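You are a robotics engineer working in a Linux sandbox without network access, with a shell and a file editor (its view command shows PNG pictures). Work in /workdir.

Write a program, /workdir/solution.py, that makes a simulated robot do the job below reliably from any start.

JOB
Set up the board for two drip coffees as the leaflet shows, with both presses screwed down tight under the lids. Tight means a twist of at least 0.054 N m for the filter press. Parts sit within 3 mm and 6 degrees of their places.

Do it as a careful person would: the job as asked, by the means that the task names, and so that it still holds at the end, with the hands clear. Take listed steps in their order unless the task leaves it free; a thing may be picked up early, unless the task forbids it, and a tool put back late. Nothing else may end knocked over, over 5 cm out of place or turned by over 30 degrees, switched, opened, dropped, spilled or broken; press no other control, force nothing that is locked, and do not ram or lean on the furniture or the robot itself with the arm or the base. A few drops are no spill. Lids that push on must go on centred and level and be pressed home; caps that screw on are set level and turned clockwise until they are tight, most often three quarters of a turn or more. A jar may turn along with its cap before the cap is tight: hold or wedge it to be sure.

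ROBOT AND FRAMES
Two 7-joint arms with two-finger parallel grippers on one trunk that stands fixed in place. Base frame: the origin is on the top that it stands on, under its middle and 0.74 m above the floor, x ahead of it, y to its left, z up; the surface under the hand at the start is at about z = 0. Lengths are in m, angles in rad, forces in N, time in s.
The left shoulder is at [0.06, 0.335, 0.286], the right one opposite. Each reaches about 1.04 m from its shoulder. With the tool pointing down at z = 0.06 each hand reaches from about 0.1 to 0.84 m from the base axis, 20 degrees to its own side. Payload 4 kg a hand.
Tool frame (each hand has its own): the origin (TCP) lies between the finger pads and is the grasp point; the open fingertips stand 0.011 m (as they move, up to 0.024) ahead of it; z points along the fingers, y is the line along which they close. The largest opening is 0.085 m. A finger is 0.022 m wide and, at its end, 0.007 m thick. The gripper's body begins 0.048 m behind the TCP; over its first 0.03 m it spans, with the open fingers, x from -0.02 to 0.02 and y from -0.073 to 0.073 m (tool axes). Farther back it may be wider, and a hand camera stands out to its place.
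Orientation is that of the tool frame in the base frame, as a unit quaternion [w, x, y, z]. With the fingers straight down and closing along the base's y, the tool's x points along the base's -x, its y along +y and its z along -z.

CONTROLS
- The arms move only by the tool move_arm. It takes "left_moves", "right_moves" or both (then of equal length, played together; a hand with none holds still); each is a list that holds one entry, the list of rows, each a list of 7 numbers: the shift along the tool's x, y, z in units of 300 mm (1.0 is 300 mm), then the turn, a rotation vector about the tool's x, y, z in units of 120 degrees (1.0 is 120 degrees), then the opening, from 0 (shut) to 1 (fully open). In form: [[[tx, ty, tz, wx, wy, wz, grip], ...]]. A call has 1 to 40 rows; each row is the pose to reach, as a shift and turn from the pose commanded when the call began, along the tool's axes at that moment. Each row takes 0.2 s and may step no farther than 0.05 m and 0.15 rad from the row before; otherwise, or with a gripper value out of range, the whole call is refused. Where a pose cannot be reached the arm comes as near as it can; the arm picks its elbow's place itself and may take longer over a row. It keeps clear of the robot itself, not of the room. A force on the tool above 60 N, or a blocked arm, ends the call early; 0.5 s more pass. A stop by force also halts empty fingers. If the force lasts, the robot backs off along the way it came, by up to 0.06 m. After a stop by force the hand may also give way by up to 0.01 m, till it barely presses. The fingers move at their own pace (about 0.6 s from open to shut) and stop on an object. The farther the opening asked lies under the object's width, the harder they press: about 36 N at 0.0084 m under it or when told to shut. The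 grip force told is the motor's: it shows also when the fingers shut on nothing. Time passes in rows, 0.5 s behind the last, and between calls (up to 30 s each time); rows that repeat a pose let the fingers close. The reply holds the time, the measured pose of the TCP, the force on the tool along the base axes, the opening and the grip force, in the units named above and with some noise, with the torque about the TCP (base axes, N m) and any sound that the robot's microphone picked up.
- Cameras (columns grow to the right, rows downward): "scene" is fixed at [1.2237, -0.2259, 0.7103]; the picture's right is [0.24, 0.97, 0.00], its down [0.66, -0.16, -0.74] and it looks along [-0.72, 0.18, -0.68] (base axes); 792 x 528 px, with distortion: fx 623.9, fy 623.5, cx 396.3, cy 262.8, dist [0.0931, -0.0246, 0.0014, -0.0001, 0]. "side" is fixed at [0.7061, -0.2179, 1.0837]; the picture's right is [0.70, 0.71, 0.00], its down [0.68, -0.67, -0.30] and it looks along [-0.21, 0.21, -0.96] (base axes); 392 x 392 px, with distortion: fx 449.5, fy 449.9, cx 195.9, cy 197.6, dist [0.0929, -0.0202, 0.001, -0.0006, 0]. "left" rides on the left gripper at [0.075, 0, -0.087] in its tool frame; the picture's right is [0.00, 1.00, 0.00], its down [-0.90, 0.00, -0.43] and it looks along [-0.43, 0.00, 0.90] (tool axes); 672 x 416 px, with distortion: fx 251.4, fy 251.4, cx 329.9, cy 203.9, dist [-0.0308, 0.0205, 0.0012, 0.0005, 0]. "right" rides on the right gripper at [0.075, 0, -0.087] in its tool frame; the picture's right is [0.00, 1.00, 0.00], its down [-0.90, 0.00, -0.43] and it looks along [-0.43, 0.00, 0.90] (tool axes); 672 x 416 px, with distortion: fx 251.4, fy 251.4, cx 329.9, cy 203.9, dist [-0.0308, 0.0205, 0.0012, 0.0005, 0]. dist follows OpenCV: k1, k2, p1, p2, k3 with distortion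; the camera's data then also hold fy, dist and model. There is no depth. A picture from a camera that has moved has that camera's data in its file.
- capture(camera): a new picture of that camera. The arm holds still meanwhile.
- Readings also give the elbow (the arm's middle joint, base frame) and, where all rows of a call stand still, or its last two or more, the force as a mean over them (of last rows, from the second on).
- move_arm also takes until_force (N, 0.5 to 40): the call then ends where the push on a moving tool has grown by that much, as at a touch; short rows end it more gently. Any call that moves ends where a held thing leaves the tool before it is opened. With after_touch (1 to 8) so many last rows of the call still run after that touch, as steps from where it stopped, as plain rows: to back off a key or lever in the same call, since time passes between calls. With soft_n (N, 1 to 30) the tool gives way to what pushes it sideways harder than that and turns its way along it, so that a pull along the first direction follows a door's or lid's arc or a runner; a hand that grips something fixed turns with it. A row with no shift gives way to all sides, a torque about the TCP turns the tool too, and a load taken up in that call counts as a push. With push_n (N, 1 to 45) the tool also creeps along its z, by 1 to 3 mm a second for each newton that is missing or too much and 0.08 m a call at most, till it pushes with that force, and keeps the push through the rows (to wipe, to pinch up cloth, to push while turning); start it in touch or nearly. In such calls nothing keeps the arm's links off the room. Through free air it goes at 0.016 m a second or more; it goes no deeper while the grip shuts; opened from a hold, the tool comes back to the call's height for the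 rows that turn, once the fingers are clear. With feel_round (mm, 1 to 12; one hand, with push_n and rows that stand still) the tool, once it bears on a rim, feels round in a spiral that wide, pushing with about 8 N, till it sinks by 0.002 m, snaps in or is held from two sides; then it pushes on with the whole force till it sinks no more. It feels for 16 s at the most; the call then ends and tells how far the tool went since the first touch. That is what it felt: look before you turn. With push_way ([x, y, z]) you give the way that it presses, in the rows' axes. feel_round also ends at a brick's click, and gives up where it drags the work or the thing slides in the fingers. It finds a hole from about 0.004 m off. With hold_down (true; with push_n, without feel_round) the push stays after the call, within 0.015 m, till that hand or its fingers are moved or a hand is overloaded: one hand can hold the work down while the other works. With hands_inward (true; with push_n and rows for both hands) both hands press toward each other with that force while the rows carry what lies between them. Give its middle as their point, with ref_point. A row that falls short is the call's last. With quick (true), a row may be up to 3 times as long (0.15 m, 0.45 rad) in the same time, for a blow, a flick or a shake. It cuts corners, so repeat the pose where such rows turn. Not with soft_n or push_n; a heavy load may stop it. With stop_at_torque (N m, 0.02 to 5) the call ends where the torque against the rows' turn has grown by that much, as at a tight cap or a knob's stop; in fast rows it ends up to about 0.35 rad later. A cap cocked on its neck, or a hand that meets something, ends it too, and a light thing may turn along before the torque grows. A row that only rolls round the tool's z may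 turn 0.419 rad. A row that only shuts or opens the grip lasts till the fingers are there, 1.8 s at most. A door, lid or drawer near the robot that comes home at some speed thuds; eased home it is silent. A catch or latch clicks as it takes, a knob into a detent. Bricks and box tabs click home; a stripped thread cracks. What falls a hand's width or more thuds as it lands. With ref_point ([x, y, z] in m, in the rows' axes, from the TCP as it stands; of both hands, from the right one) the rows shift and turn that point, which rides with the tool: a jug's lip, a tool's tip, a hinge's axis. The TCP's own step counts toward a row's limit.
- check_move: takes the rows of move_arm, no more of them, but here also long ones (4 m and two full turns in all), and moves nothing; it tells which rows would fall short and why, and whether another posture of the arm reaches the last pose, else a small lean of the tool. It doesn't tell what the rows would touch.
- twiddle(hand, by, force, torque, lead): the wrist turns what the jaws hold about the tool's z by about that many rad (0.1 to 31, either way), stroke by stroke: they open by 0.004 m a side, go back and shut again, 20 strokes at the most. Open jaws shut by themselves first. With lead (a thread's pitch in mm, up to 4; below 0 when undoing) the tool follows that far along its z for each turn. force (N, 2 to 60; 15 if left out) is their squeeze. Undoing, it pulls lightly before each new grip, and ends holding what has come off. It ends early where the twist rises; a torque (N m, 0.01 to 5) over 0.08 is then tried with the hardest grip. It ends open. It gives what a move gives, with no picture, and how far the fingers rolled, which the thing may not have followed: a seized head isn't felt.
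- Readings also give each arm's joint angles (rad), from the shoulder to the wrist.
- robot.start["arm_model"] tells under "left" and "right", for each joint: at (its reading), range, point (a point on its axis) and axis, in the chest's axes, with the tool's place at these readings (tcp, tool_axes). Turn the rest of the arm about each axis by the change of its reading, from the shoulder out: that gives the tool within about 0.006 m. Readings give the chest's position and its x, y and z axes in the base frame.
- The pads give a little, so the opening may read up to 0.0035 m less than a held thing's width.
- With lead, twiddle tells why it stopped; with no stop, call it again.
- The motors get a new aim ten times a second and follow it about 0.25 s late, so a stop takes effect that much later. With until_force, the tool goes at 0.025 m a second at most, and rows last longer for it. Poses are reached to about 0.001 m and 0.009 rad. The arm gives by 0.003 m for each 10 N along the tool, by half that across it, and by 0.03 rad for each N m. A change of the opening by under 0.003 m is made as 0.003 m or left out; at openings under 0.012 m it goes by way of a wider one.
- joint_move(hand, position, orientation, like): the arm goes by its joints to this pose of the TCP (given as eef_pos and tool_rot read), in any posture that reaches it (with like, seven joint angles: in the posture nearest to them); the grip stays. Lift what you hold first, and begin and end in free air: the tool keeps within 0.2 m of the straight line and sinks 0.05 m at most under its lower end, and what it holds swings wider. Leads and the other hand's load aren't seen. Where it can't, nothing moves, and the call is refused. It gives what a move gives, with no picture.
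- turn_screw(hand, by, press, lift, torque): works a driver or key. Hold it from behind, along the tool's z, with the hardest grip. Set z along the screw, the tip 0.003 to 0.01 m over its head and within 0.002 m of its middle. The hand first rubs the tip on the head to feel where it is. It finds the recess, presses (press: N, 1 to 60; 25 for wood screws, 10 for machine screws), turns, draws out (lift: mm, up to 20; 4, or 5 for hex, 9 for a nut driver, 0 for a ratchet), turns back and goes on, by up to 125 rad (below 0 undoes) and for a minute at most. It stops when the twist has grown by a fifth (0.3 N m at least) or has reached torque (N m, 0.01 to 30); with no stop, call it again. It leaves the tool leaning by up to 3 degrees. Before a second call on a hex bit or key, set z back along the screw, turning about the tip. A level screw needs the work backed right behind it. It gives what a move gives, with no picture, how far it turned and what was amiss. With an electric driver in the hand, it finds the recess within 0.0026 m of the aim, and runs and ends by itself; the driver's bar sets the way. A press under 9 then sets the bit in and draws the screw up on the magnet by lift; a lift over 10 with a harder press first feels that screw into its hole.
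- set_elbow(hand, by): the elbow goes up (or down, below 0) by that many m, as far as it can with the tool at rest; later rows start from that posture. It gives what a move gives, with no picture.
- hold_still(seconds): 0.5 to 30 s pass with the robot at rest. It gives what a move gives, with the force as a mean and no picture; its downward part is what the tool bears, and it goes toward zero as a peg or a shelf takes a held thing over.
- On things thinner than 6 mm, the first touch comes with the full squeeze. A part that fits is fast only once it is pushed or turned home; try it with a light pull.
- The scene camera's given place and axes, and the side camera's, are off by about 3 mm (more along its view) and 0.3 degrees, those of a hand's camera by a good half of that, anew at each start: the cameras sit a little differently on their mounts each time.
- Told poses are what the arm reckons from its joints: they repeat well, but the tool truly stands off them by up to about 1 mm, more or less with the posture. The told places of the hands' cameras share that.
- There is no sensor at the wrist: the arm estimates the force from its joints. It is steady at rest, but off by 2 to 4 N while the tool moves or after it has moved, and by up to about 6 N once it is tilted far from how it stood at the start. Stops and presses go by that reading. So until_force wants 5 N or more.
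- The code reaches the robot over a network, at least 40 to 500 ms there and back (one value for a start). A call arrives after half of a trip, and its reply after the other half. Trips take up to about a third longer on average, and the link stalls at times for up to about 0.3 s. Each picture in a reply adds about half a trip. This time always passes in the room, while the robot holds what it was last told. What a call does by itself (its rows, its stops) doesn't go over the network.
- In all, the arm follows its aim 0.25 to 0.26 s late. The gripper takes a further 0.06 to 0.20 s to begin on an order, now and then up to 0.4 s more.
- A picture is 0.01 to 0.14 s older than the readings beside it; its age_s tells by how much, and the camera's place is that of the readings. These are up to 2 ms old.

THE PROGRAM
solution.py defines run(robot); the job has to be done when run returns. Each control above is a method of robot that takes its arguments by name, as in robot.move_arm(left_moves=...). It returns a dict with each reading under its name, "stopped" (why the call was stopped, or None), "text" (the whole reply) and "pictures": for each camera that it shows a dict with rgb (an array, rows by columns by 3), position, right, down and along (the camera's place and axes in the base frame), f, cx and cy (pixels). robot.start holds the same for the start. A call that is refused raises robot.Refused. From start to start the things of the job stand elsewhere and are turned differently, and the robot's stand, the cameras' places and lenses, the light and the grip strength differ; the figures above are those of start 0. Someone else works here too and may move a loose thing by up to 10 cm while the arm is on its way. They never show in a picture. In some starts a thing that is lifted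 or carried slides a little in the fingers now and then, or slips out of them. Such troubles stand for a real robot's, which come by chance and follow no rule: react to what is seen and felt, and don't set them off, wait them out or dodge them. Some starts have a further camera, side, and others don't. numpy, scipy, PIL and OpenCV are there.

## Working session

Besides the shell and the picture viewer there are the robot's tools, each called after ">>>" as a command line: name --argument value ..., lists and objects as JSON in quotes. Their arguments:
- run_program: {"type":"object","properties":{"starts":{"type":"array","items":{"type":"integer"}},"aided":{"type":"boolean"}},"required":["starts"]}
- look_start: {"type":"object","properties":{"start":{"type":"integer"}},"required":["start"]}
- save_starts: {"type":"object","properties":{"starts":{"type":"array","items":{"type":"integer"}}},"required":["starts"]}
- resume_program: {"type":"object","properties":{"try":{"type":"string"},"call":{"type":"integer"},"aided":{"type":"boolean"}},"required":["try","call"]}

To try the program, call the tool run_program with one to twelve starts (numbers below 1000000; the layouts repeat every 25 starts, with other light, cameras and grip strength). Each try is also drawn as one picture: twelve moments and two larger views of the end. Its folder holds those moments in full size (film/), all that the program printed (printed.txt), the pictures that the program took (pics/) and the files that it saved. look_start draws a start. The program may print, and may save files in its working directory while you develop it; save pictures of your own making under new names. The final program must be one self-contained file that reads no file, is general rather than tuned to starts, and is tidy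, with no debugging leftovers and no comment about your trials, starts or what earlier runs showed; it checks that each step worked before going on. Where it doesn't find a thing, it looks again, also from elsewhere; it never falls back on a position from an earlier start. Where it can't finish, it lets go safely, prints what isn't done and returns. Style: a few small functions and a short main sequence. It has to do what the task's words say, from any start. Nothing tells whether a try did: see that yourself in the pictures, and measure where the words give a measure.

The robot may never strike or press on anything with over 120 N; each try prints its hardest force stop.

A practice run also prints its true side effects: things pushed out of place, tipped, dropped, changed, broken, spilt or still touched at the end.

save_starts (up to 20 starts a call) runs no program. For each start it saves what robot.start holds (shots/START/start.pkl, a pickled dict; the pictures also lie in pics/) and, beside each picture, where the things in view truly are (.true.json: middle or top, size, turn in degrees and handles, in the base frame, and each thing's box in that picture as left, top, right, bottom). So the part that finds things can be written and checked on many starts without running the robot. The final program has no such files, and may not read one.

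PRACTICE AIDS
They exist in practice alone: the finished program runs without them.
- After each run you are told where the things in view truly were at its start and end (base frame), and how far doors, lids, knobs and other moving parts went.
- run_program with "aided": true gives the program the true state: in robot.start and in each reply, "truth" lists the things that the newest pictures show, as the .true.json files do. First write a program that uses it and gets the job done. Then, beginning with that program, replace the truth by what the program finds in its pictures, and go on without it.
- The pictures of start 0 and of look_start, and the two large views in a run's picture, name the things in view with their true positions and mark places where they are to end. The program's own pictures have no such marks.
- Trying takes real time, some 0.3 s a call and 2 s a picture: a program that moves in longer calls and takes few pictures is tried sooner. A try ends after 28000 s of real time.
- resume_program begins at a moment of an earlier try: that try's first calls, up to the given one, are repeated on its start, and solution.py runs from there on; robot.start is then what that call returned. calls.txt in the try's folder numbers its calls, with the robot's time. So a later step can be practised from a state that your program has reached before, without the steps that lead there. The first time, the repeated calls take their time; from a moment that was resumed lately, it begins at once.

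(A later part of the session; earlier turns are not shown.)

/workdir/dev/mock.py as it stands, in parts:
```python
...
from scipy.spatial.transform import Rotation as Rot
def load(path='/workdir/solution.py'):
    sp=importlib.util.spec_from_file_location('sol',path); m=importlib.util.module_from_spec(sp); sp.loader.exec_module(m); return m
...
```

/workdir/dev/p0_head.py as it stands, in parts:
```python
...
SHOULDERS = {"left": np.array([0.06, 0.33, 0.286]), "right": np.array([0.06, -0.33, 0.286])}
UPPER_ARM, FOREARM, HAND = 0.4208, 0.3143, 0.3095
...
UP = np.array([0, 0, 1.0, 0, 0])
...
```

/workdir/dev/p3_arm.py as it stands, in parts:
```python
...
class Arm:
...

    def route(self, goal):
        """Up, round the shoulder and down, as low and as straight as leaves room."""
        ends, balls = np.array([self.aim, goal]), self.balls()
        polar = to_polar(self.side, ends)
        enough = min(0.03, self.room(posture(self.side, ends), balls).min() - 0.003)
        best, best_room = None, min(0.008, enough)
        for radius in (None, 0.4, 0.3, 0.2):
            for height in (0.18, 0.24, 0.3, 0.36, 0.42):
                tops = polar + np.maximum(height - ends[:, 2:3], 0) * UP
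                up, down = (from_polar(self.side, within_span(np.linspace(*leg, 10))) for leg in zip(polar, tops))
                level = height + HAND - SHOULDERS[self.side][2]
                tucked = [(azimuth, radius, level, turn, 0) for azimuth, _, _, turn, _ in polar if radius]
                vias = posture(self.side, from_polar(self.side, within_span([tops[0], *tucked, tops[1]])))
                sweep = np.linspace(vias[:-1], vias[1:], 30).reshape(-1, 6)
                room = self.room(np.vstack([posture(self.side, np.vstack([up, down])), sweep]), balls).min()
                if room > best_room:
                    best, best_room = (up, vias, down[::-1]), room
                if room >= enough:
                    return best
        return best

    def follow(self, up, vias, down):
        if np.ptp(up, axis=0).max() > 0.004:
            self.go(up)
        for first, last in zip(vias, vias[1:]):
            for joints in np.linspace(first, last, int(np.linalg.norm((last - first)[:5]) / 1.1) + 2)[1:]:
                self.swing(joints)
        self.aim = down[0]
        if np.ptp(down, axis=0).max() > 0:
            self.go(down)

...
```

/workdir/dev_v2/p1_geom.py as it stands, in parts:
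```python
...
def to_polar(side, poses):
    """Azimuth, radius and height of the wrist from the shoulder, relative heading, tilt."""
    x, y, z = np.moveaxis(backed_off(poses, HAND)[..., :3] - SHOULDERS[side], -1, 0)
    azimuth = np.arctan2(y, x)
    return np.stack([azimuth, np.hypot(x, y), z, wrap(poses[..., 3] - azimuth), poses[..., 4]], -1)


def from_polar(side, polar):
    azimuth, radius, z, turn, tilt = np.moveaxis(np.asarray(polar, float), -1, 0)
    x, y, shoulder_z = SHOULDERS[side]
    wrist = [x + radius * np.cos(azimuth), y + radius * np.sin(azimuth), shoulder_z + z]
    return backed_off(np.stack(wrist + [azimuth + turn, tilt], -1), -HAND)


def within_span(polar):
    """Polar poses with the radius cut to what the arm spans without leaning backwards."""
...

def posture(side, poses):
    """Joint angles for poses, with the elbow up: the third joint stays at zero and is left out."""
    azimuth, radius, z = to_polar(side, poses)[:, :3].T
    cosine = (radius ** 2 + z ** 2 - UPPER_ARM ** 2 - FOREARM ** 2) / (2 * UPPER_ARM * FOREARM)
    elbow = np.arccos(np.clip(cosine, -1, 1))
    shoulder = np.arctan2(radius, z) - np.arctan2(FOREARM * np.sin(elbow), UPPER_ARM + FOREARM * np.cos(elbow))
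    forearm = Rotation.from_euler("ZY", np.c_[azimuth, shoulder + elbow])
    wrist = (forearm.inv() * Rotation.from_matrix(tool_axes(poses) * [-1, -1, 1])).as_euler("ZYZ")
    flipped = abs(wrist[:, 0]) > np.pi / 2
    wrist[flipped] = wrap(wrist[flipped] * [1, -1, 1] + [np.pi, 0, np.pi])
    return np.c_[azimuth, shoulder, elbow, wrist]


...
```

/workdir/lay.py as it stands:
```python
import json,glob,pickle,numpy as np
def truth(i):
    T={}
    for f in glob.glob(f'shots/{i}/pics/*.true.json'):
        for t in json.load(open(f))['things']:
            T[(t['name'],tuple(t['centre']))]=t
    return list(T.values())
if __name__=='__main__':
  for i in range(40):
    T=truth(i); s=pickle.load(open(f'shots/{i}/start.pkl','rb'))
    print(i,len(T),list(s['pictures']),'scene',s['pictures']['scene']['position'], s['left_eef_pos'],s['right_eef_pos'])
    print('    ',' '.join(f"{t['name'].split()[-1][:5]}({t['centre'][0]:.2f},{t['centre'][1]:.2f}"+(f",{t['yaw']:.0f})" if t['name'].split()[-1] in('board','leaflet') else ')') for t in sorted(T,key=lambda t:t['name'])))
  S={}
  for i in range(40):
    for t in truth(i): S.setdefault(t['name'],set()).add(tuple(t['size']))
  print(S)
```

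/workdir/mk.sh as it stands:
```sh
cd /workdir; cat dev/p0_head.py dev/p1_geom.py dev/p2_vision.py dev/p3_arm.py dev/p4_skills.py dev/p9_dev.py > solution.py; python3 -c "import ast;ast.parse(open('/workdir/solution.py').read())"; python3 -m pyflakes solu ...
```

```bash
cd /workdir && python3 - <<'E'
s=open('dev/p3_arm.py').read()
a=s.index("    def route(self, goal):"); b=s.index("    def follow(self")
s=s[:a]+'''    def route(self, goal):
        """Up, round the shoulder and down, as low and as straight as leaves room."""
        ends, balls = np.array([self.aim, goal]), self.balls()
        polar = to_polar(self.side, ends)
        enough = min(0.03, self.room(posture(self.side, ends), balls).min() - 0.003)
        best, best_room = None, min(0.008, enough)
        for height, between in detours(polar):
            tops = polar + np.maximum(height - ends[:, 2:3], 0) * UP
            up, down = (from_polar(self.side, within_span(np.linspace(*leg, 10)))
                        for leg in zip(polar, tops))
            vias = posture(self.side, from_polar(self.side, within_span([tops[0], *between, tops[1]])))
            sweep = np.linspace(vias[:-1], vias[1:], 30).reshape(-1, 6)
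            room = self.room(np.vstack([posture(self.side, np.vstack([up, down])), sweep]), balls).min()
            if room > best_room:
                best, best_room = (up, vias, down[::-1]), room
            if room >= enough:
                break
        return best

'''+s[b:]
open('dev/p3_arm.py','w').write(s)
s=open('dev/p1_geom.py').read()
s=s.replace('''def posture(side, poses):''','''def detours(ends):
    """Ways between two polar poses, as the height to rise to and poses to pass; plain ones first."""
    for radius in (None, 0.4, 0.3, 0.2):
        for height in (0.18, 0.24, 0.3, 0.36, 0.42):
            level = height + HAND - SHOULDERS["left"][2]
            yield height, [(azimuth, radius, level, turn, 0) for azimuth, _, _, turn, _ in ends if radius]
    for swerve in np.random.default_rng(0).normal(size=(60, 2, 5)) * [0.3, 0.1, 0.07, 0.4, 0.2]:
        yield 0.14, ends + swerve + UP * 0.15


def posture(side, poses):''')
open('dev/p1_geom.py','w').write(s)
E
sh mk.sh; python3 dev/mock.py 21 18 15 17
```

```text
21 sim 1162 calls 993 6s gl:l-0 pl:r-10 pl:r10 li:l-0 li:l-0 {'rroll3.8', 'rroll2.0'} slips 0 done 11 [1440, 1440]
     survey 8 gl8.0 pl8.0 ch8.0 li8.0 gl8.0 pl8.0 ch8.0 li8.0 ti8.0 pr8.0 pr8.0
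18 sim 1201 calls 990 5s gl:l-0 gl:l-10 pl:l0 pr:l-0 li:l-0 {'rroll3.8'} slips 0 done 11 [1440, 1440]
     survey 6 gl6.0 pl6.0 ch6.0 li6.0 gl6.0 pl6.0 ch6.0 li6.0 ti6.0 pr6.0 pr6.0
15 sim 1151 calls 993 4s ti:l-0 gl:l-0 pl:l0 ch:l-0 pr:l-0 li:l-0 li:r-10 {'rroll3.8', 'rroll2.5'} slips 0 done 11 [1440, 1440]
     survey 8 gl8.0 pl8.0 ch8.0 li8.0 gl8.0 pl8.0 ch8.0 li8.0 ti8.0 pr8.0 pr8.0
17 sim 1004 calls 873 3s gl:r-0 pl:l-10 li:l-30 {'lroll3.8'} slips 0 done 11 [1440, 1440]
     survey 7 gl7.0 pl7.0 ch7.0 li7.0 gl7.0 pl7.0 ch7.0 li7.0 ti7.0 pr7.0 pr7.0
```

```bash
cd /workdir && cp solution.py /tmp/sol_m.py && sed -i "s#def load(path='/workdir/solution.py')#def load(path=__import__('os').environ.get('SOL','/workdir/solution.py'))#" dev/mock.py && (SOL=/tmp/sol_m.py SLIP=0.02 SEED=100 nohup python3 dev/mock.py $(seq 0 24) > /tmp/m1.txt 2>&1 &)
```

```text
(no output)
```

>>> run_program --starts '[0,1,2,3]' --aided true

```text
start 0: the program ran to its end; ended at 1384 s after 1077 calls; force stops 0; side effects: none; picture: runs/025_start0/film.png
truly, at the start (base frame, m): coffee serving board middle [0.473, -0.076, 0.01], turned 7.0 degrees; coffee glass middle [0.315, 0.114, 0.036], turned -118.0 degrees; drip plate middle [0.209, -0.133, 0.009], turned 119.0 degrees; filter chamber middle [0.436, 0.058, 0.028], turned 36.0 degrees; filter lid middle [0.075, 0.132, 0.017], turned -52.0 degrees; coffee glass middle [0.779, 0.133, 0.036], turned 116.0 degrees; drip plate middle [0.703, 0.037, 0.009], turned 3.0 degrees; filter chamber middle [0.582, -0.196, 0.028], turned 168.0 degrees; filter lid middle [0.764, -0.133, 0.017], turned -178.0 degrees; condensed milk tin middle [0.618, 0.098, 0.023], turned -72.0 degrees; filter press middle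 [0.172, 0.119, 0.023], turned 132.0 degrees; filter press middle [0.841, -0.037, 0.023], turned 134.0 degrees; drip coffee leaflet middle [0.463, 0.305, 0.133], turned 6.0 degrees
truly, at the end (base frame, m): coffee serving board middle [0.473, -0.076, 0.01], turned 7.0 degrees; coffee glass middle [0.559, -0.066, 0.048], turned -154.0 degrees; drip plate middle [0.558, -0.066, 0.087], turned 74.0 degrees; filter chamber middle [0.558, -0.066, 0.114], turned 7.0 degrees; filter lid middle [0.559, -0.066, 0.152], turned -112.0 degrees; coffee glass middle [0.39, -0.086, 0.048], turned 52.0 degrees; drip plate middle [0.389, -0.086, 0.087], turned -75.0 degrees; filter chamber middle [0.389, -0.086, 0.114], turned -173.0 degrees; filter lid middle [0.389, -0.086, 0.152], turned -157.0 degrees; condensed milk tin middle [0.474, -0.076, 0.035], turned -65.0 degrees; filter press middle [0.558, -0.066, 0.127], turned 84.0 degrees; filter press middle [0.389, -0.086, 0.127], turned 151.0 degrees
r0.7 pr0.5 ch0.4 li0.3
sits plate 1 1.8  0.76
seat [1.  0.7 0. ]
lowered chamber -1 [ 0.  -0.2  0.4] [-0.7 -1.3  1.2]
sits chamber -1 1.4 -0.3 0.87
seat [1.9 0.1 0. ]
lowered chamber 1 [0.1 0.2 0.2] [-0.5 -1.   0.3]
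sits chamber 1 1.6 -0.0 0.85
seat [ 1.5 -0.3  0. ]
lowered press -1 [0.5 0.3 0.2] [-1.  -0.8  1.1]
knob [137.5   3.4 134.1   0.6] [ 0.2 -0.7] 0.82
knob [137.5   2.  269.7   2.1] [ 0.6 -1.3] 0.83
knob [137.5   3.1 404.1   0.9] [ 0.9 -1.1] 0.84
knob [137.5   2.8 538.8   1.2] [ 1.1 -1.7] 0.83
knob [137.5   1.7 674.6   2.3] [ 0.1 -0.7] 0.84
knob [137.5   1.4 810.7   2.6] [ 0.  -1.1] 0.82
knob [137.5   1.7 946.6   2.3] [ 0.4 -1.4] 0.84
knob [ 137.5    5.4 1078.7   -1.4] [ 0.5 -0.9] 0.85
knob [ 137.5    6.  1210.2   -2. ] [ 0.4 -1.2] 0.84
knob [ 137.5    6.8 1340.9   -2.8] [ 0.1 -1.2] 0.83
knob [  76.2    6.  1411.1   -2. ] [ 0.  -0.3] 0.83
knob [   9.2    2.2 1418.     1.8] [ 0.2 -0.2] 0.85
knob [   9.2    8.8 1418.4   -4.8] [ 1.1 -0. ] 0.86
knob [ 0.0000e+00 -3.0000e-01  1.4187e+03  4.3000e+00] [ 0.4 -0. ] 0.84
tighten 2.9 (array([-0.1, -1. , 24. ]), np.float64(-0.7)) [-0.4  0.6]
knob [   0.    -0.  1418.7    0. ] [-0.4 -0.4] 0.87
sits chamber -1 0.5 -0.0 0.87
lowered press None [ 0.6  0.2 -0. ] [ 0.4 -0.5 -0.4]
seat [ 1.5 -0.4  0. ]
lowered press 1 [-0.1 -0.3  0. ] [ 0.  -0.5  0.9]
knob [137.5   1.1 136.4   2.9] [ 0.5 -0.5] 0.83
knob [137.5   0.8 273.1   3.2] [ 1.  -0.9] 0.84
knob [137.5   1.4 409.2   2.6] [ 0.1 -0.7] 0.83
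knob [137.5   2.  544.8   2.1] [ 0.4 -0.8] 0.83
knob [137.5   1.4 680.9   2.6] [ 0.4 -0.6] 0.83
knob [137.5   1.4 817.    2.6] [-0.1 -0.9] 0.83
knob [137.5   1.7 952.9   2.3] [ 0.  -1.1] 0.83
knob [ 137.5    1.7 1088.7    2.3] [ 0.3 -1. ] 0.83
knob [ 137.5    1.7 1224.5    2.3] [ 0.8 -0.9] 0.84
knob [1.375e+02 1.100e+00 1.361e+03 2.900e+00] [ 0.3 -1.2] 0.83
knob [5.610e+01 1.100e+00 1.416e+03 2.900e+00] [0.2 0. ] 0.83
knob [ 9.20e+00  5.10e+00  1.42e+03 -1.10e+00] [0. 0.] 0.82
knob [   0.    -0.  1420.1    4.1] [0.6 0.6] 0.81
tighten 12.4 (array([-0.3, -1.4, 23.7]), np.float64(-0.3)) [1.3 0.5]
knob [   0.    -0.  1420.1    0. ] [ 0.1 -0.1] 0.82
sits chamber 1 0.2 -0.0 0.82
seat [-0.2 -0.3  0. ]
lowered lid -1 [ 0.8  0.2 -0.2] [-1.  -1.1  0.4]
sits lid -1 1.2  0.69
lowered lid None [ 0.5 -0.   0.2] [-1.  -1.3 -0.3]
seat [-0.4 -0.2  0. ]
lowered lid 1 [ 0.8  0.5 -0.7] [-0.9 -1.4 -0.6]
sits lid 1 0.9  0.66
sim 1384.0 real 1520 cpu 51 {'joint_move': (110, 238), 'check_move': (174, 25), 'capture': (154, 97), 'move_arm': (639, 1103)}

start 1: the program ran to its end; ended at 3052 s after 1866 calls; force stops 0; side effects: none; picture: runs/025_start1/film.png
truly, at the start (base frame, m): coffee serving board middle [0.51, -0.113, 0.01], turned -11.0 degrees; coffee glass middle [0.512, 0.083, 0.036], turned 170.0 degrees; drip plate middle [0.302, 0.048, 0.009], turned 3.0 degrees; filter chamber middle [0.258, -0.126, 0.028], turned 40.0 degrees; filter lid middle [0.116, 0.031, 0.017], turned -143.0 degrees; coffee glass middle [0.708, -0.03, 0.036], turned 160.0 degrees; drip plate middle [0.662, -0.245, 0.009], turned 91.0 degrees; filter chamber middle [0.88, -0.154, 0.028], turned -54.0 degrees; filter lid middle [0.802, 0.038, 0.017], turned 122.0 degrees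; condensed milk tin middle [0.417, 0.03, 0.023], turned 141.0 degrees; filter press middle [0.148, -0.056, 0.023], turned 105.0 degrees; filter press middle [0.678, 0.079, 0.023], turned -61.0 degrees; drip coffee leaflet middle [0.554, 0.295, 0.133], turned -1.0 degrees
truly, at the end (base frame, m): coffee serving board middle [0.51, -0.113, 0.01], turned -11.0 degrees; coffee glass middle [0.593, -0.128, 0.048], turned 141.0 degrees; drip plate middle [0.593, -0.129, 0.087], turned -33.0 degrees; filter chamber middle [0.594, -0.129, 0.114], turned -10.0 degrees; filter lid middle [0.594, -0.128, 0.152], turned -168.0 degrees; coffee glass middle [0.426, -0.095, 0.048], turned 159.0 degrees; drip plate middle [0.426, -0.096, 0.087], turned 124.0 degrees; filter chamber middle [0.426, -0.097, 0.114], turned -11.0 degrees; filter lid middle [0.251, 0.011, 0.015], turned 163.0 degrees; condensed milk tin middle [0.511, -0.113, 0.035], turned 124.0 degrees; filter press middle [0.426, -0.097, 0.127], turned -114.0 degrees; drip coffee leaflet middle [0.554, 0.295, 0.133], turned -1.0 degrees
 137.5    1.5 1085.4    2.5] [0.2 0.6] 0.83
knob [ 137.5    1.5 1221.4    2.5] [0.  0.4] 0.83
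knob [ 137.5    1.8 1357.1    2.2] [0.5 0.7] 0.83
knob [5.9900e+01 6.0000e-01 1.4165e+03 3.4000e+00] [-0.2  0.3] 0.82
knob [   9.2    6.6 1419.    -2.6] [-0.5 -0.3] 0.84
knob [0.0000e+00 6.0000e-01 1.4184e+03 3.4000e+00] [0.6 0.3] 0.84
tighten 2.3 (array([-0.7, -1.4, 23. ]), np.float64(-0.2)) [0.5 1.5]
knob [   0.     0.  1418.3   -0. ] [-0.4 -0.1] 0.83
sits chamber -1 0.3 0.0 0.84
lowered press None [ 0.4 -0.3  0. ] [-1.4 -0.7  0.6]
seat [0.5 1.5 0. ]
lowered press 1 [0.5 0.6 0.4] [-0.8  0.9 -0.1]
knob [137.5   2.9 134.6   1.1] [ 0.5 -0.4] 0.82
knob [137.5   1.2 270.9   2.8] [0.4 0.1] 0.8
knob [137.5   1.5 406.9   2.5] [ 0.  -0.1] 0.79
knob [137.5   2.6 541.8   1.4] [-0.4  0.1] 0.82
knob [137.5   2.1 677.3   2. ] [ 1.1 -0.3] 0.81
knob [137.5   2.6 812.2   1.4] [ 0.8 -0.9] 0.83
knob [137.5   2.3 947.3   1.7] [ 0.6 -0.9] 0.82
knob [ 137.5    1.5 1083.4    2.5] [ 0.9 -0.6] 0.82
knob [1.3750e+02 6.0000e-01 1.2203e+03 3.4000e+00] [-0.1 -0.3] 0.83
knob [1.3750e+02 3.2000e+00 1.3546e+03 8.0000e-01] [0.1 0.1] 0.8
knob [  62.5    2.1 1415.     2. ] [-0.3  0.2] 0.84
knob [ 9.2000e+00  4.3000e+00  1.4199e+03 -3.0000e-01] [ 0.1 -0.5] 0.82
knob [ 0.0000e+00 -2.0000e-01  1.4201e+03  4.2000e+00] [0.2 0.7] 0.85
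tighten 5.4 (array([-0.7, -1. , 22.7]), np.float64(-0.2)) [-0.3  1. ]
knob [ 0.0000e+00  6.0000e-01  1.4195e+03 -6.0000e-01] [-0.2 -0.4] 0.81
sits chamber 1 0.5 0.3 0.81
seat [-0.3  0.1  0. ]
lowered lid -1 [ 0.9  0.7 -0.5] [-1.1  0.1  0.5]
sits lid -1 1.1  0.67
lowered lid None [ 0.7 -0.9  2. ] [-1.4 -1.6 -1.1]
1134 1812.5 ['go:544', 'pick:784', 'fetch:845'] ['stopped in row 5 (right hand): the held thing left the tool; the commanded pose is now the measured one']
Trouble: the right arm was stopped on its way
survey 8 
survey 16 
survey 24 
Trouble: there is no lid within reach
survey 8 
survey 16 
survey 24 
Trouble: there is no lid within reach
survey 8 
survey 16 
survey 24 
Trouble: there is no lid within reach
survey 8 
survey 16 
survey 24 
Trouble: there is no lid within reach
survey 8 
survey 16 
survey 24 
Trouble: there is no lid within reach
survey 8 
survey 16 
survey 24 
Trouble: there is no lid within reach
survey 8 
survey 16 
survey 24 
Trouble: there is no lid within reach
Stopped, as there was too much trouble. Not done: lid
sim 3052.0 real 2910 cpu 266 {'joint_move': (452, 985), 'check_move': (399, 116), 'capture': (377, 299), 'move_arm': (638, 1256)}

start 2: the program ran to its end; ended at 776 s after 587 calls; force stops 0; side effects: ph press1 is still touched; picture: runs/025_start2/film.png
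truly, at the start (base frame, m): coffee serving board middle [0.5, 0.065, 0.01], turned -180.0 degrees; coffee glass middle [0.449, -0.122, 0.036], turned 73.0 degrees; drip plate middle [0.833, 0.219, 0.009], turned -110.0 degrees; filter chamber middle [0.915, -0.084, 0.028], turned -162.0 degrees; filter lid middle [0.745, -0.09, 0.017], turned 160.0 degrees; coffee glass middle [0.319, 0.168, 0.036], turned -98.0 degrees; drip plate middle [0.262, 0.044, 0.009], turned -91.0 degrees; filter chamber middle [0.315, -0.084, 0.028], turned -146.0 degrees; filter lid middle [0.151, -0.107, 0.017], turned -109.0 degrees; condensed milk tin middle [0.687, 0.185, 0.023], turned -138.0 degrees; filter press middle [0.72, 0.097, 0.023], turned -163.0 degrees; filter press middle [0.286, -0.238, 0.023], turned 45.0 degrees; drip coffee leaflet middle [0.572, -0.298, 0.133], turned -174.0 degrees
truly, at the end (base frame, m): coffee serving board middle [0.5, 0.065, 0.01], turned -180.0 degrees; coffee glass middle [0.416, 0.064, 0.048], turned 82.0 degrees; drip plate middle [0.586, 0.064, 0.087], turned -153.0 degrees; filter chamber middle [0.685, 0.331, 0.865], turned 90.0 degrees; filter lid middle [0.745, -0.09, 0.017], turned 160.0 degrees; coffee glass middle [0.585, 0.065, 0.048], turned -92.0 degrees; drip plate middle [0.416, 0.065, 0.087], turned -73.0 degrees; filter chamber middle [0.415, 0.065, 0.114], turned -179.0 degrees; filter lid middle [0.151, -0.107, 0.017], turned -109.0 degrees; condensed milk tin middle [0.5, 0.065, 0.035], turned -157.0 degrees; filter press middle [0.415, 0.065, 0.127], turned -179.0 degrees; filter press middle [0.669, 0.331, 0.865], turned 90.0 degrees
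.1]
sits glass 1 0.3  0.93
seat [ 0.1 -0.3  0. ]
lowered plate -1 [-0.1 -0.3  1. ] [ 0.9  1.  -0.6]
sits plate -1 0.6  0.75
lowered plate None [ 0.   0.2 -0.5] [ 0.9  1.4 -0.8]
seat [-0.2  0.2  0. ]
lowered plate 1 [ 0.7 -0.4  0.3] [ 0.7  0.8 -0.2]
sits plate 1 0.3  0.74
seat [-0.3 -1.   0. ]
lowered chamber -1 [ 0.2 -0.5 -0.6] [0.2 0.1 0.2]
sits chamber -1 1.8 0.5 0.82
lowered chamber None [-0.5  0.4  0.7] [1.7 1.  0.1]
seat [-0.3 -0.2  0. ]
lowered chamber 1 [ 0.1 -0.3  0.4] [ 0.6 -0.6 -1.3]
sits chamber 1 0.5 -0.0 0.83
seat [ 0.3 -1.5  0. ]
lowered press -1 [ 0.6 -0.4 -0.4] [-0.5  0.9 -0.1]
knob [137.5   1.6 135.9   2.4] [-0.6 -0.7] 0.7
knob [137.5   3.  270.4   1. ] [-1.2 -1.6] 0.77
knob [137.5   1.9 406.    2.1] [-1.1 -1. ] 0.76
knob [137.5   1.6 542.    2.4] [-0.5  0. ] 0.7
knob [137.5   1.3 678.2   2.7] [-0.2 -0.3] 0.72
knob [137.5   1.  814.7   3. ] [-0.1 -0.5] 0.73
knob [ 1.375e+02  4.300e+00  9.479e+02 -2.000e-01] [-1.1 -1.8] 0.75
knob [ 137.5    1.6 1083.9    2.4] [-0.9 -1.5] 0.74
knob [ 137.5    1.6 1219.8    2.4] [-1.1 -1.3] 0.77
knob [ 137.5    2.4 1354.8    1.6] [-1.4 -2. ] 0.74
knob [  62.2    2.2 1414.9    1.9] [-0.1 -1.4] 0.78
knob [ 9.2000e+00  4.8000e+00  1.4193e+03 -8.0000e-01] [-0.2 -0.7] 0.79
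knob [ 0.0000e+00 -1.0000e-01  1.4194e+03  4.1000e+00] [-0.2  0.1] 0.78
tighten 19.6 (array([-1.6,  0. , 22.7]), np.float64(0.0)) [ 0.  -0.8]
knob [ 0.0000e+00 -7.0000e-01  1.4201e+03  7.0000e-01] [-0.4 -0.1] 0.82
sits chamber -1 0.4 -0.7 0.83
seat [-0.4 -0.1  0. ]
lowered press 1 [ 1.  -0.8  5.6] [-0.7  0.7 -0.2]
Trouble: a press did not go into its place
lowered press None [ 1.1 -1.3 15.3] [-1.7  0.9  0.7]
Trouble: a press did not go into its place
lowered press None [-0.5 -0.4 15.6] [-0.6 -0.3  1.2]
Trouble: a press did not go into its place
lowered press None [-0.4  0.5 15.4] [ 1.2 -0.3  1.2]
Trouble: a press did not go into its place
lowered press None [ 0.   0.1 15.3] [0.2 0.6 0.6]
Trouble: a press did not go into its place
lowered press None [ 0.1  0.1 15.7] [-2.   1.   0.5]
Trouble: a press did not go into its place
lowered press None [-0.1  0.1 15.5] [ 0.  -0.3  0.2]
Trouble: a press did not go into its place
lowered press None [-0.1  0.1 15.4] [0.  0.3 0. ]
Trouble: a press did not go into its place
Stopped, as there was too much trouble. Not done: press, lid, lid
lowered press None [-0.2  0.2 15.2] [-0.1  0.7 -0.7]
sim 776.4 real 849 cpu 27 {'joint_move': (68, 161), 'check_move': (93, 12), 'capture': (76, 47), 'move_arm': (350, 595)}

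start 3: the program ran to its end; ended at 1229 s after 899 calls; force stops 0; side effects: none; picture: runs/025_start3/film.png
truly, at the start (base frame, m): coffee serving board middle [0.493, 0.138, 0.01], turned -176.0 degrees; coffee glass middle [0.952, -0.004, 0.036], turned -66.0 degrees; drip plate middle [0.713, 0.046, 0.009], turned -27.0 degrees; filter chamber middle [0.515, -0.004, 0.028], turned 8.0 degrees; filter lid middle [0.77, -0.124, 0.017], turned -79.0 degrees; coffee glass middle [0.327, 0.248, 0.036], turned -104.0 degrees; drip plate middle [0.236, -0.006, 0.009], turned -97.0 degrees; filter chamber middle [0.162, 0.222, 0.028], turned 57.0 degrees; filter lid middle [0.114, -0.093, 0.017], turned -175.0 degrees; condensed milk tin middle [0.386, 0.012, 0.023], turned 131.0 degrees; filter press middle [0.672, -0.171, 0.023], turned 28.0 degrees; filter press middle [0.423, -0.147, 0.023], turned -68.0 degrees; drip coffee leaflet middle [0.469, -0.327, 0.133], turned -179.0 degrees
truly, at the end (base frame, m): coffee serving board middle [0.493, 0.138, 0.01], turned -176.0 degrees; coffee glass middle [0.408, 0.131, 0.048], turned 2.0 degrees; drip plate middle [0.579, 0.144, 0.087], turned -25.0 degrees; filter chamber middle [0.579, 0.144, 0.114], turned 5.0 degrees; filter lid middle [0.409, 0.132, 0.152], turned -22.0 degrees; coffee glass middle [0.578, 0.144, 0.048], turned -110.0 degrees; drip plate middle [0.409, 0.132, 0.087], turned -80.0 degrees; filter chamber middle [0.409, 0.132, 0.114], turned -174.0 degrees; filter lid middle [0.58, 0.144, 0.152], turned -112.0 degrees; condensed milk tin middle [0.493, 0.138, 0.035], turned 151.0 degrees; filter press middle [0.409, 0.132, 0.127], turned 90.0 degrees; filter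 press middle [0.579, 0.144, 0.127], turned -34.0 degrees
r 1 [-0.2 -0.2 -0.3] [-2.1  0.9  0.6]
sits chamber 1 1.1 -0.3 0.83
seat [0.7 0.1 0. ]
lowered press -1 [ 1.  -0.3  0.3] [-2.4 -0.8  0.3]
knob [137.5   1.5 136.1   2.6] [-0.2 -0.1] 0.82
knob [137.5   1.2 272.4   2.8] [-1.1  1.1] 0.79
knob [137.5   2.  407.9   2. ] [-0.2 -0.1] 0.79
knob [137.5   2.6 542.8   1.4] [-0.5  0.6] 0.8
knob [137.5   1.7 678.6   2.3] [0.1 0.6] 0.79
knob [137.5   2.  814.1   2. ] [-0.2 -0.7] 0.78
knob [1.375e+02 3.200e+00 9.484e+02 8.000e-01] [-0.2  0.6] 0.76
knob [ 137.5    2.3 1083.6    1.7] [-0.3  0.6] 0.76
knob [1.3750e+02 1.2000e+00 1.2199e+03 2.8000e+00] [-0.7  0.8] 0.77
knob [ 137.5    2.3 1355.1    1.7] [-0.5  0.8] 0.75
knob [6.1900e+01 1.2000e+00 1.4159e+03 2.8000e+00] [-0.9  0.5] 0.8
knob [9.2000e+00 2.9000e+00 1.4222e+03 1.1000e+00] [-0.2  1.4] 0.84
knob [9.2000e+00 3.5000e+00 1.4279e+03 6.0000e-01] [-0.1 -0.5] 0.87
knob [   9.2    9.  1428.1   -5. ] [-0.2  0.1] 0.83
knob [   0.     0.  1428.1    4. ] [0.3 0.7] 0.86
tighten 3.4 (array([-2.4,  0.7, 19.7]), np.float64(-0.3)) [1.3 0.1]
knob [   0.    0. 1428.   -0.] [1.  0.2] 0.82
sits chamber -1 1.1 0.0 0.84
lowered press None [ 0.2  0.5 -0.1] [1.7 1.2 1.8]
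seat [0.8 0.8 0. ]
lowered press 1 [ 0.3 -0.3 -0.2] [-1.4  0.6  0.2]
knob [137.5   2.9 134.6   1.1] [-0.8  0.3] 0.68
knob [137.5   1.5 270.7   2.6] [-0.1  0.1] 0.75
knob [137.5   1.5 406.7   2.6] [ 0.1 -0.4] 0.77
knob [137.5   1.2 543.1   2.8] [-0.3  0.1] 0.75
knob [137.5   1.2 679.4   2.8] [-0.8  0.1] 0.77
knob [137.5   2.  814.9   2. ] [-0.1 -0.8] 0.78
knob [137.5   1.5 951.    2.6] [-0.3  0.6] 0.76
knob [ 137.5    2.6 1085.9    1.4] [-0.1 -0.6] 0.78
knob [ 137.5    1.7 1221.7    2.3] [-0.4  0.1] 0.77
knob [1.3750e+02 9.0000e-01 1.3583e+03 3.1000e+00] [-0.7 -0.5] 0.78
knob [5.8800e+01 9.0000e-01 1.4162e+03 3.1000e+00] [-0.1 -1.2] 0.82
knob [   9.2    2.3 1423.1    1.7] [-0.2 -0.7] 0.83
knob [   9.2    6.6 1425.6   -2.6] [ 0.  -0.2] 0.83
knob [ 0.0000e+00 -3.0000e-01  1.4259e+03  4.3000e+00] [-0.2 -0.1] 0.84
tighten 19.6 (array([ 1. , -0.1, 23.5]), np.float64(0.1)) [ 0.  -0.3]
knob [ 0.0000e+00 -3.0000e-01  1.4262e+03  3.0000e-01] [ 0.2 -0.4] 0.82
sits chamber 1 0.4 -0.6 0.81
seat [1.1 0.4 0. ]
lowered lid -1 [ 0.9 -0.4 -0.8] [-1.2 -0.7  0.1]
sits lid -1 2.0  0.76
lowered lid None [-0.1 -0.1  1. ] [3.2 2.3 0.7]
seat [0.4 0.2 0. ]
lowered lid 1 [ 0.2 -0.4 -0.6] [-2.5  0.3 -0.7]
sits lid 1 0.9  0.71
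sim 1228.8 real 1392 cpu 31 {'joint_move': (91, 203), 'check_move': (139, 25), 'capture': (108, 76), 'move_arm': (561, 1049)}
```

```bash
cd /workdir; head -40 runs/025_start0/printed.txt | cut -c1-220; echo; head -30 runs/025_start1/printed.txt | cut -c1-220; echo; head -12 runs/025_start2/printed.txt | cut -c1-220; cat dev/lg.py dev/ev.py; cat /tmp/m1.txt | cut -c1-200
```

```text
marks 17 0.44 [-1.1  2.2 -3.1  0.9  1.1  0.6]
survey 8 ch1.0 li0.9 pl0.9 pr0.9 pl0.8 gl0.8 gl0.6 pr0.6 ti0.5 ch0.4 li0.3
seat [ 0.  -0.1  0. ]
lowered tin 0 [ 0.5 -0.3 -0. ] [0.2 0.5 0.8]
sits tin 0 1.3  0.91
seat [0.  0.1 0. ]
lowered glass -1 [ 0.3  0.  -0. ] [-0.7 -0.3  0.6]
sits glass -1 0.6  0.93
lowered glass None [0.  0.2 0.8] [ 0.3 -0.3 -1.2]
seat [-0.1 -0.1  0. ]
lowered glass 1 [0.6 0.1 0.2] [-0.5  1.   0.8]
sits glass 1 1.2  0.93
lowered plate None [ 0.3 -0.5 -0.2] [ 0.1  0.3 -0.2]
seat [0.7 0.3 0. ]
lowered plate -1 [0.3 0.6 0.4] [-0.6 -0.8  1.3]
sits plate -1 1.1  0.78
lowered plate None [ 0.1  0.5 -0.1] [ 0.3 -0.6  0.4]
seat [ 1.3 -0.3  0. ]
lowered plate 1 [0.5 0.6 0.5] [-0.1 -0.2  0.1]
sits plate 1 2.3  0.78
seat [ 1.4 -0.2  0. ]
lowered plate 1 [-0.3 -0.1 -0.4] [-0.4  1.3 -0.2]
sits plate 1 2.5  0.77
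seat [ 1.5 -0.4  0. ]
lowered plate 1 [-0.2  0.2  0.3] [-0.1  0.3 -0.1]
sits plate 1 2.5  0.78
seat [ 1.5 -0.3  0. ]
lowered plate 1 [-0.1  0.  -0. ] [ 0.4 -0.1 -0.1]
Trouble: a plate does not sit well
survey 8 ch1.0 li0.9 pr0.8 pr0.5 ch0.4 li0.3
sits plate 1 2.3  0.75
seat [ 1.4 -0.1  0. ]
lowered plate 1 [-0.1 -0.2  0.4] [-0.6 -1.5  0.4]
sits plate 1 2.2  0.77
seat [ 1.3 -0.5  0. ]
lowered plate 1 [0.2 0.2 0.3] [-0.4 -1.1  0. ]
sits plate 1 2.6  0.78
seat [ 1.6 -0.4  0. ]
lowered plate 1 [ 0.2 -0.3  0.4] [ 0.  -0.8  0.2]
sits plate 1 2.4  0.76

marks 16 0.34 [-1.1 -0.9 -0.4 -3.5  0.6  2.4]
survey 8 li1.0 pr1.0 ti0.9 gl0.7 li0.7 ch0.7 gl0.6 pl0.6 pl0.5 pr0.4 ch0.4
seat [-0.1  0.1  0. ]
lowered tin 0 [0.5 0.6 5.1] [-0.8 -0.2 -0.1]
Trouble: a tin did not go into its place
lowered tin None [-0.2  0.   5. ] [-0.7  1.   1.5]
survey 8 li1.0 pr1.0 pl0.7 li0.7 gl0.7 ch0.7 gl0.7 ch0.6 ti0.6 pl0.5 pr0.4
seat [-0.2  0.   0. ]
lowered tin 0 [ 0.3 -0.   0.1] [-1.4  0.4 -0.3]
sits tin 0 0.9  0.88
seat [-0.1  0.2  0. ]
lowered glass -1 [-0.  -0.2  8.4] [-0.9  0.8  0.8]
Trouble: a glass did not go into its place
lowered glass None [-0.1  0.4  2.1] [-0.3  1.1  0.4]
survey 8 li1.0 pr1.0 gl0.7 pl0.7 gl0.7 ch0.7 li0.7 ch0.7 pl0.5 pr0.4
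seat [-0.2  0.4  0. ]
lowered glass -1 [0.1 0.3 9.2] [-0.8  1.2 -0.4]
Trouble: a glass did not go into its place
lowered glass None [0.2 0.1 2.9] [-0.7  0.2 -0.3]
survey 8 li1.0 pr0.9 gl0.8 pl0.7 gl0.7 ch0.7 li0.7 ch0.6 pl0.5 pr0.4
seat [-0.4  0.2  0. ]
lowered glass -1 [0.1 0.4 0.4] [-0.6  0.  -0.6]
sits glass -1 0.8  0.94
lowered glass None [0.4 0.1 0.3] [-0.8  0.2 -1. ]
seat [-0.2  0.2  0. ]
lowered glass 1 [-0.   0.5  2.8] [ 0.4  0.  -0.8]
sits glass 1 1.3  0.94
seat [-0.7  0.4  0. ]
lowered plate -1 [0.9 0.5 3.5] [-0.7  0.2 -0.2]
Trouble: a plate did not go into its place

marks 16 0.43 [ 0.1 -0.5  2.9 -3.2  3.8  4.4]
survey 8 li1.2 gl0.9 ch0.9 li0.8 ch0.7 gl0.6 pr0.6 pl0.5 pr0.5 pl0.5 ti0.4
seat [-0.4  0.1  0. ]
lowered tin 0 [-0.1  0.6  0.6] [-0.3  0.2  0.1]
sits tin 0 0.5  0.89
seat [0.1 0.1 0. ]
lowered glass -1 [ 0.1 -0.1  0.5] [ 0.8  0.5 -0.5]
sits glass -1 0.7  0.93
seat [-0.5  0.5  0. ]
lowered glass 1 [ 0.4 -0.1 -0.7] [ 1.3 -0.4  1.1]
sits glass 1 0.3  0.93
seat [ 0.1 -0.3  0. ]
import pickle,sys,numpy as np
from scipy.spatial.transform import Rotation as Rot
np.set_printoptions(precision=4,suppress=True,linewidth=220)
def heading(q):
    a=Rot.from_quat(np.roll(q,-1)).as_matrix(); h=np.arctan2(a[0,1],-a[1,1]); return np.degrees(h),np.degrees(np.arctan2(a[0,2]*np.cos(h)+a[1,2]*np.sin(h),-a[2,2])),np.degrees(np.arcsin(a[2,1]))
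def show(run,a,b,near=0.03):
    L=pickle.load(open(f'/workdir/runs/{run}/log.pkl','rb')); p=None
    for e in L:
        r=e['reply']; tags=' '.join(t.split(':')[0] for t in e['tags'] if t.split(':')[0] not in('<genexpr>','send','move','go','run','install'))[:34]
        if e['side']: p=np.array(r[e['side'][0]+'_eef_pos'])
        if not a<=e['n']<=b: continue
        if e['side']:
            h=e['side'][0]; hd=heading(r[h+'_tool_rot'])
            print(e['n'],r['time_s'],tags,h[0],p,'h%.1f t%.1f r%.1f'%hd,'F',r[h+'_force'],'w',r[h+'_gripper_width'],r[h+'_gripper_force'],'q',np.round(r[h+'_joint angles'],2) if '-q' in sys.argv else r[h+'_joint angles'][2],e['kw'] or '','STOP' if r['stopped'] else '')
        else:
            print(e['n'],'   ',e['name'],tags,' '.join(f"{t['name'].split()[-1]}:{t['centre']},{t['yaw']},{t['tilt']}" for t in r.get('truth',[]) if p is not None and np.hypot(*(np.array(t['centre'][:2])-p[:2]))<near))
if __name__=='__main__': show(sys.argv[1],int(sys.argv[2]),int(sys.argv[3]))
import pickle,sys,numpy as np,glob
sys.path.insert(0,'/workdir/dev')
from lg import heading
from scipy.spatial.transform import Rotation as Rot
np.set_printoptions(precision=1,suppress=True,linewidth=200)
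for run in sys.argv[1:]:
    L=pickle.load(open(f'/workdir/runs/{run}/log.pkl','rb')); st={}; ref=None
    print('==',run)
    for e in L:
        r=e['reply']; h=e['side'][0] if e['side'] else e['kw'].get('hand')
        if h: st[h]=r; cur=h
        tags=[t.split(':')[0] for t in e['tags']]
        if 'screw_down' in tags: continue
        if h and r['stopped'] and 'left the tool' in r['stopped']: print('  ',e['n'],'LEFT',tags[:4],np.array(r[h+'_eef_pos'])*1000)
        if e['name']!='capture' or not st: continue
        q=st[cur]; p=np.array(q[cur+'_eef_pos']); R=Rot.from_quat(np.roll(q[cur+'_tool_rot'],-1)).as_matrix()
        if q[cur+'_gripper_force']>5:
            ts=[t for t in r['truth'] if t['name'].split()[-1] not in('board','leaflet')]
            if not ts: continue
            t=min(ts,key=lambda t:np.linalg.norm(np.array(t['centre'])-p-R[:,2]*0.025))
            o=(np.array(t['centre'])-p)@R*1000; y=(t['yaw']-heading(q[cur+'_tool_rot'])[0])
            if ref is None: ref=(o,y,e['n'])
            elif np.linalg.norm(o-ref[0])>1.7 or t['tilt']>1 or abs((y-ref[1]+180)%360-180)>2: print('  ',e['n'],'from',ref[2],tags[1],t['name'].split()[-1],'shift',o-ref[0],'tilt',t['tilt'],'yaw %.0f'%((y-ref[1]+180)%360-180),q[cur+'_gripper_width'])
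        else: ref=None
0 sim 1138 calls 1015 5s gl:l10 pl:l-0 pl:l-0 pr:r30 li:r10 {'rroll3.8'} slips 2 done 11 [1440, 1440]
1 sim 1033 calls 902 4s gl:r10 ch:r30 pr:l-0 li:l20 {'rroll3.8'} slips 0 done 11 [1440, 1440]
2 sim 1006 calls 876 4s pl:l20 ch:r38 li:r10 {'lroll3.8'} slips 0 done 11 [1440, 1440]
3 sim 1095 calls 964 5s gl:l51 ch:r-0 pr:r-0 li:r10 {'lroll3.8'} slips 1 done 11 [1440, 1440]
4 sim 1045 calls 909 4s gl:r45 pl:r10 li:l-0 li:l20 {'rroll3.8'} slips 0 done 11 [1440, 1440]
5 sim 1115 calls 987 5s gl:l10 ch:r45 pr:l0 li:l30 {'rroll3.8'} slips 2 done 11 [1440, 1440]
6 sim 1155 calls 1026 5s gl:l0 pl:r10 ch:r10 pr:l30 li:l0 li:r30 {'rroll3.8'} slips 2 done 11 [1440, 1440]
7 sim 1076 calls 932 8s ti:r10 ch:r0 pr:r0 li:l10 li:l-30 {'lroll3.8'} slips 0 done 11 [1440, 1440]
8 sim 1115 calls 965 10s gl:r51 pl:r0 pl:l30 ch:r10 li:r-0 li:l20 {'lroll3.8'} slips 0 done 11 [1440, 1440]
9 sim 1167 calls 1027 7s gl:l0 gl:r10 ch:r20 pr:l-0 li:l-0 {'rroll3.8'} slips 2 done 11 [1440, 1440]
10 sim 1022 calls 887 4s pl:l-0 ch:l10 li:l30 {'rroll3.8'} slips 0 done 11 [1440, 1440]
11 sim 1035 calls 903 4s ti:l0 pl:l0 pr:l10 li:r20 {'rroll3.8'} slips 0 done 11 [1440, 1440]
12 sim 1074 calls 948 6s pl:r-0 pl:l10 pr:l10 li:r-0 {'lroll3.8'} slips 1 done 11 [1440, 1440]
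13 sim 997 calls 947 6s gl:r38 pl:l10 pr:r-0 {'lroll3.8'} slips 1 done 8 [1440, 0]
     Trouble: the grip missed a press
     Trouble: the grip missed a press
     Trouble: the grip missed a press
     Trouble: the grip missed a press
     Trouble: the grip missed a press
     Trouble: the grip missed a press
     Trouble: the grip missed a press
     Trouble: the grip missed a press
     Stopped, as there was too much trouble. Not done: press, lid, lid
14 sim 1105 calls 987 6s ch:r20 pr:l20 li:l0 li:r30 {'rroll3.8'} slips 2 done 11 [1440, 1440]
15 sim 1328 calls 1192 7s ti:l-0 gl:l-0 pl:l0 ch:l-0 pr:l-0 li:l-0 li:r-10 {'rroll3.8', 'rroll2.5'} slips 4 done 11 [1440, 1440]
16 sim 1074 calls 946 5s ti:l0 pl:l0 pl:l-0 ch:r45 pr:r20 {'rroll3.8'} slips 1 done 11 [1440, 1440]
17 sim 1217 calls 1087 7s gl:r-0 pl:l-10 li:l-30 {'lroll3.8'} slips 4 done 11 [1440, 1440]
18 sim 1443 calls 1209 9s gl:l-0 gl:l-10 pl:l0 ch:l10 pr:l0 li:l-0 {'rroll3.8'} slips 3 done 11 [1440, 1440]
19 sim 1113 calls 997 5s ti:l10 pl:r-0 ch:l51 li:r20 {'lroll3.8'} slips 2 done 11 [1440, 1440]
20 sim 1119 calls 988 5s pl:r-0 pl:l38 ch:r30 pr:r-0 li:l10 {'lroll3.8'} slips 1 done 11 [1440, 1440]
21 sim 756 calls 683 5s gl:l-0 pl:r-10 pl:r10 set() slips 1 done 6 [0, 0]
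     Trouble: a chamber is not where it was
     Trouble: a chamber is not where it was
     Trouble: a chamber is not where it was
     Trouble: a chamber is not where it was
     Trouble: a chamber is not where it was
     Trouble: a chamber is not where it was
     Trouble: a chamber is not where it was
     Trouble: a chamber is not where it was
     Stopped, as there was too much trouble. Not done: chamber, press, press, lid, lid
22 sim 1052 calls 918 4s gl:r10 pl:l0 ch:l0 pr:r30 li:r38 {'rroll3.8'} slips 0 done 11 [1440, 1440]
23 sim 1084 calls 948 5s gl:r10 ch:r30 pr:r38 li:l38 {'rroll3.8'} slips 1 done 11 [1440, 1440]
24 sim 1082 calls 969 5s gl:l30 pl:r10 {'rroll3.8'} slips 2 done 11 [1440, 1440]
```

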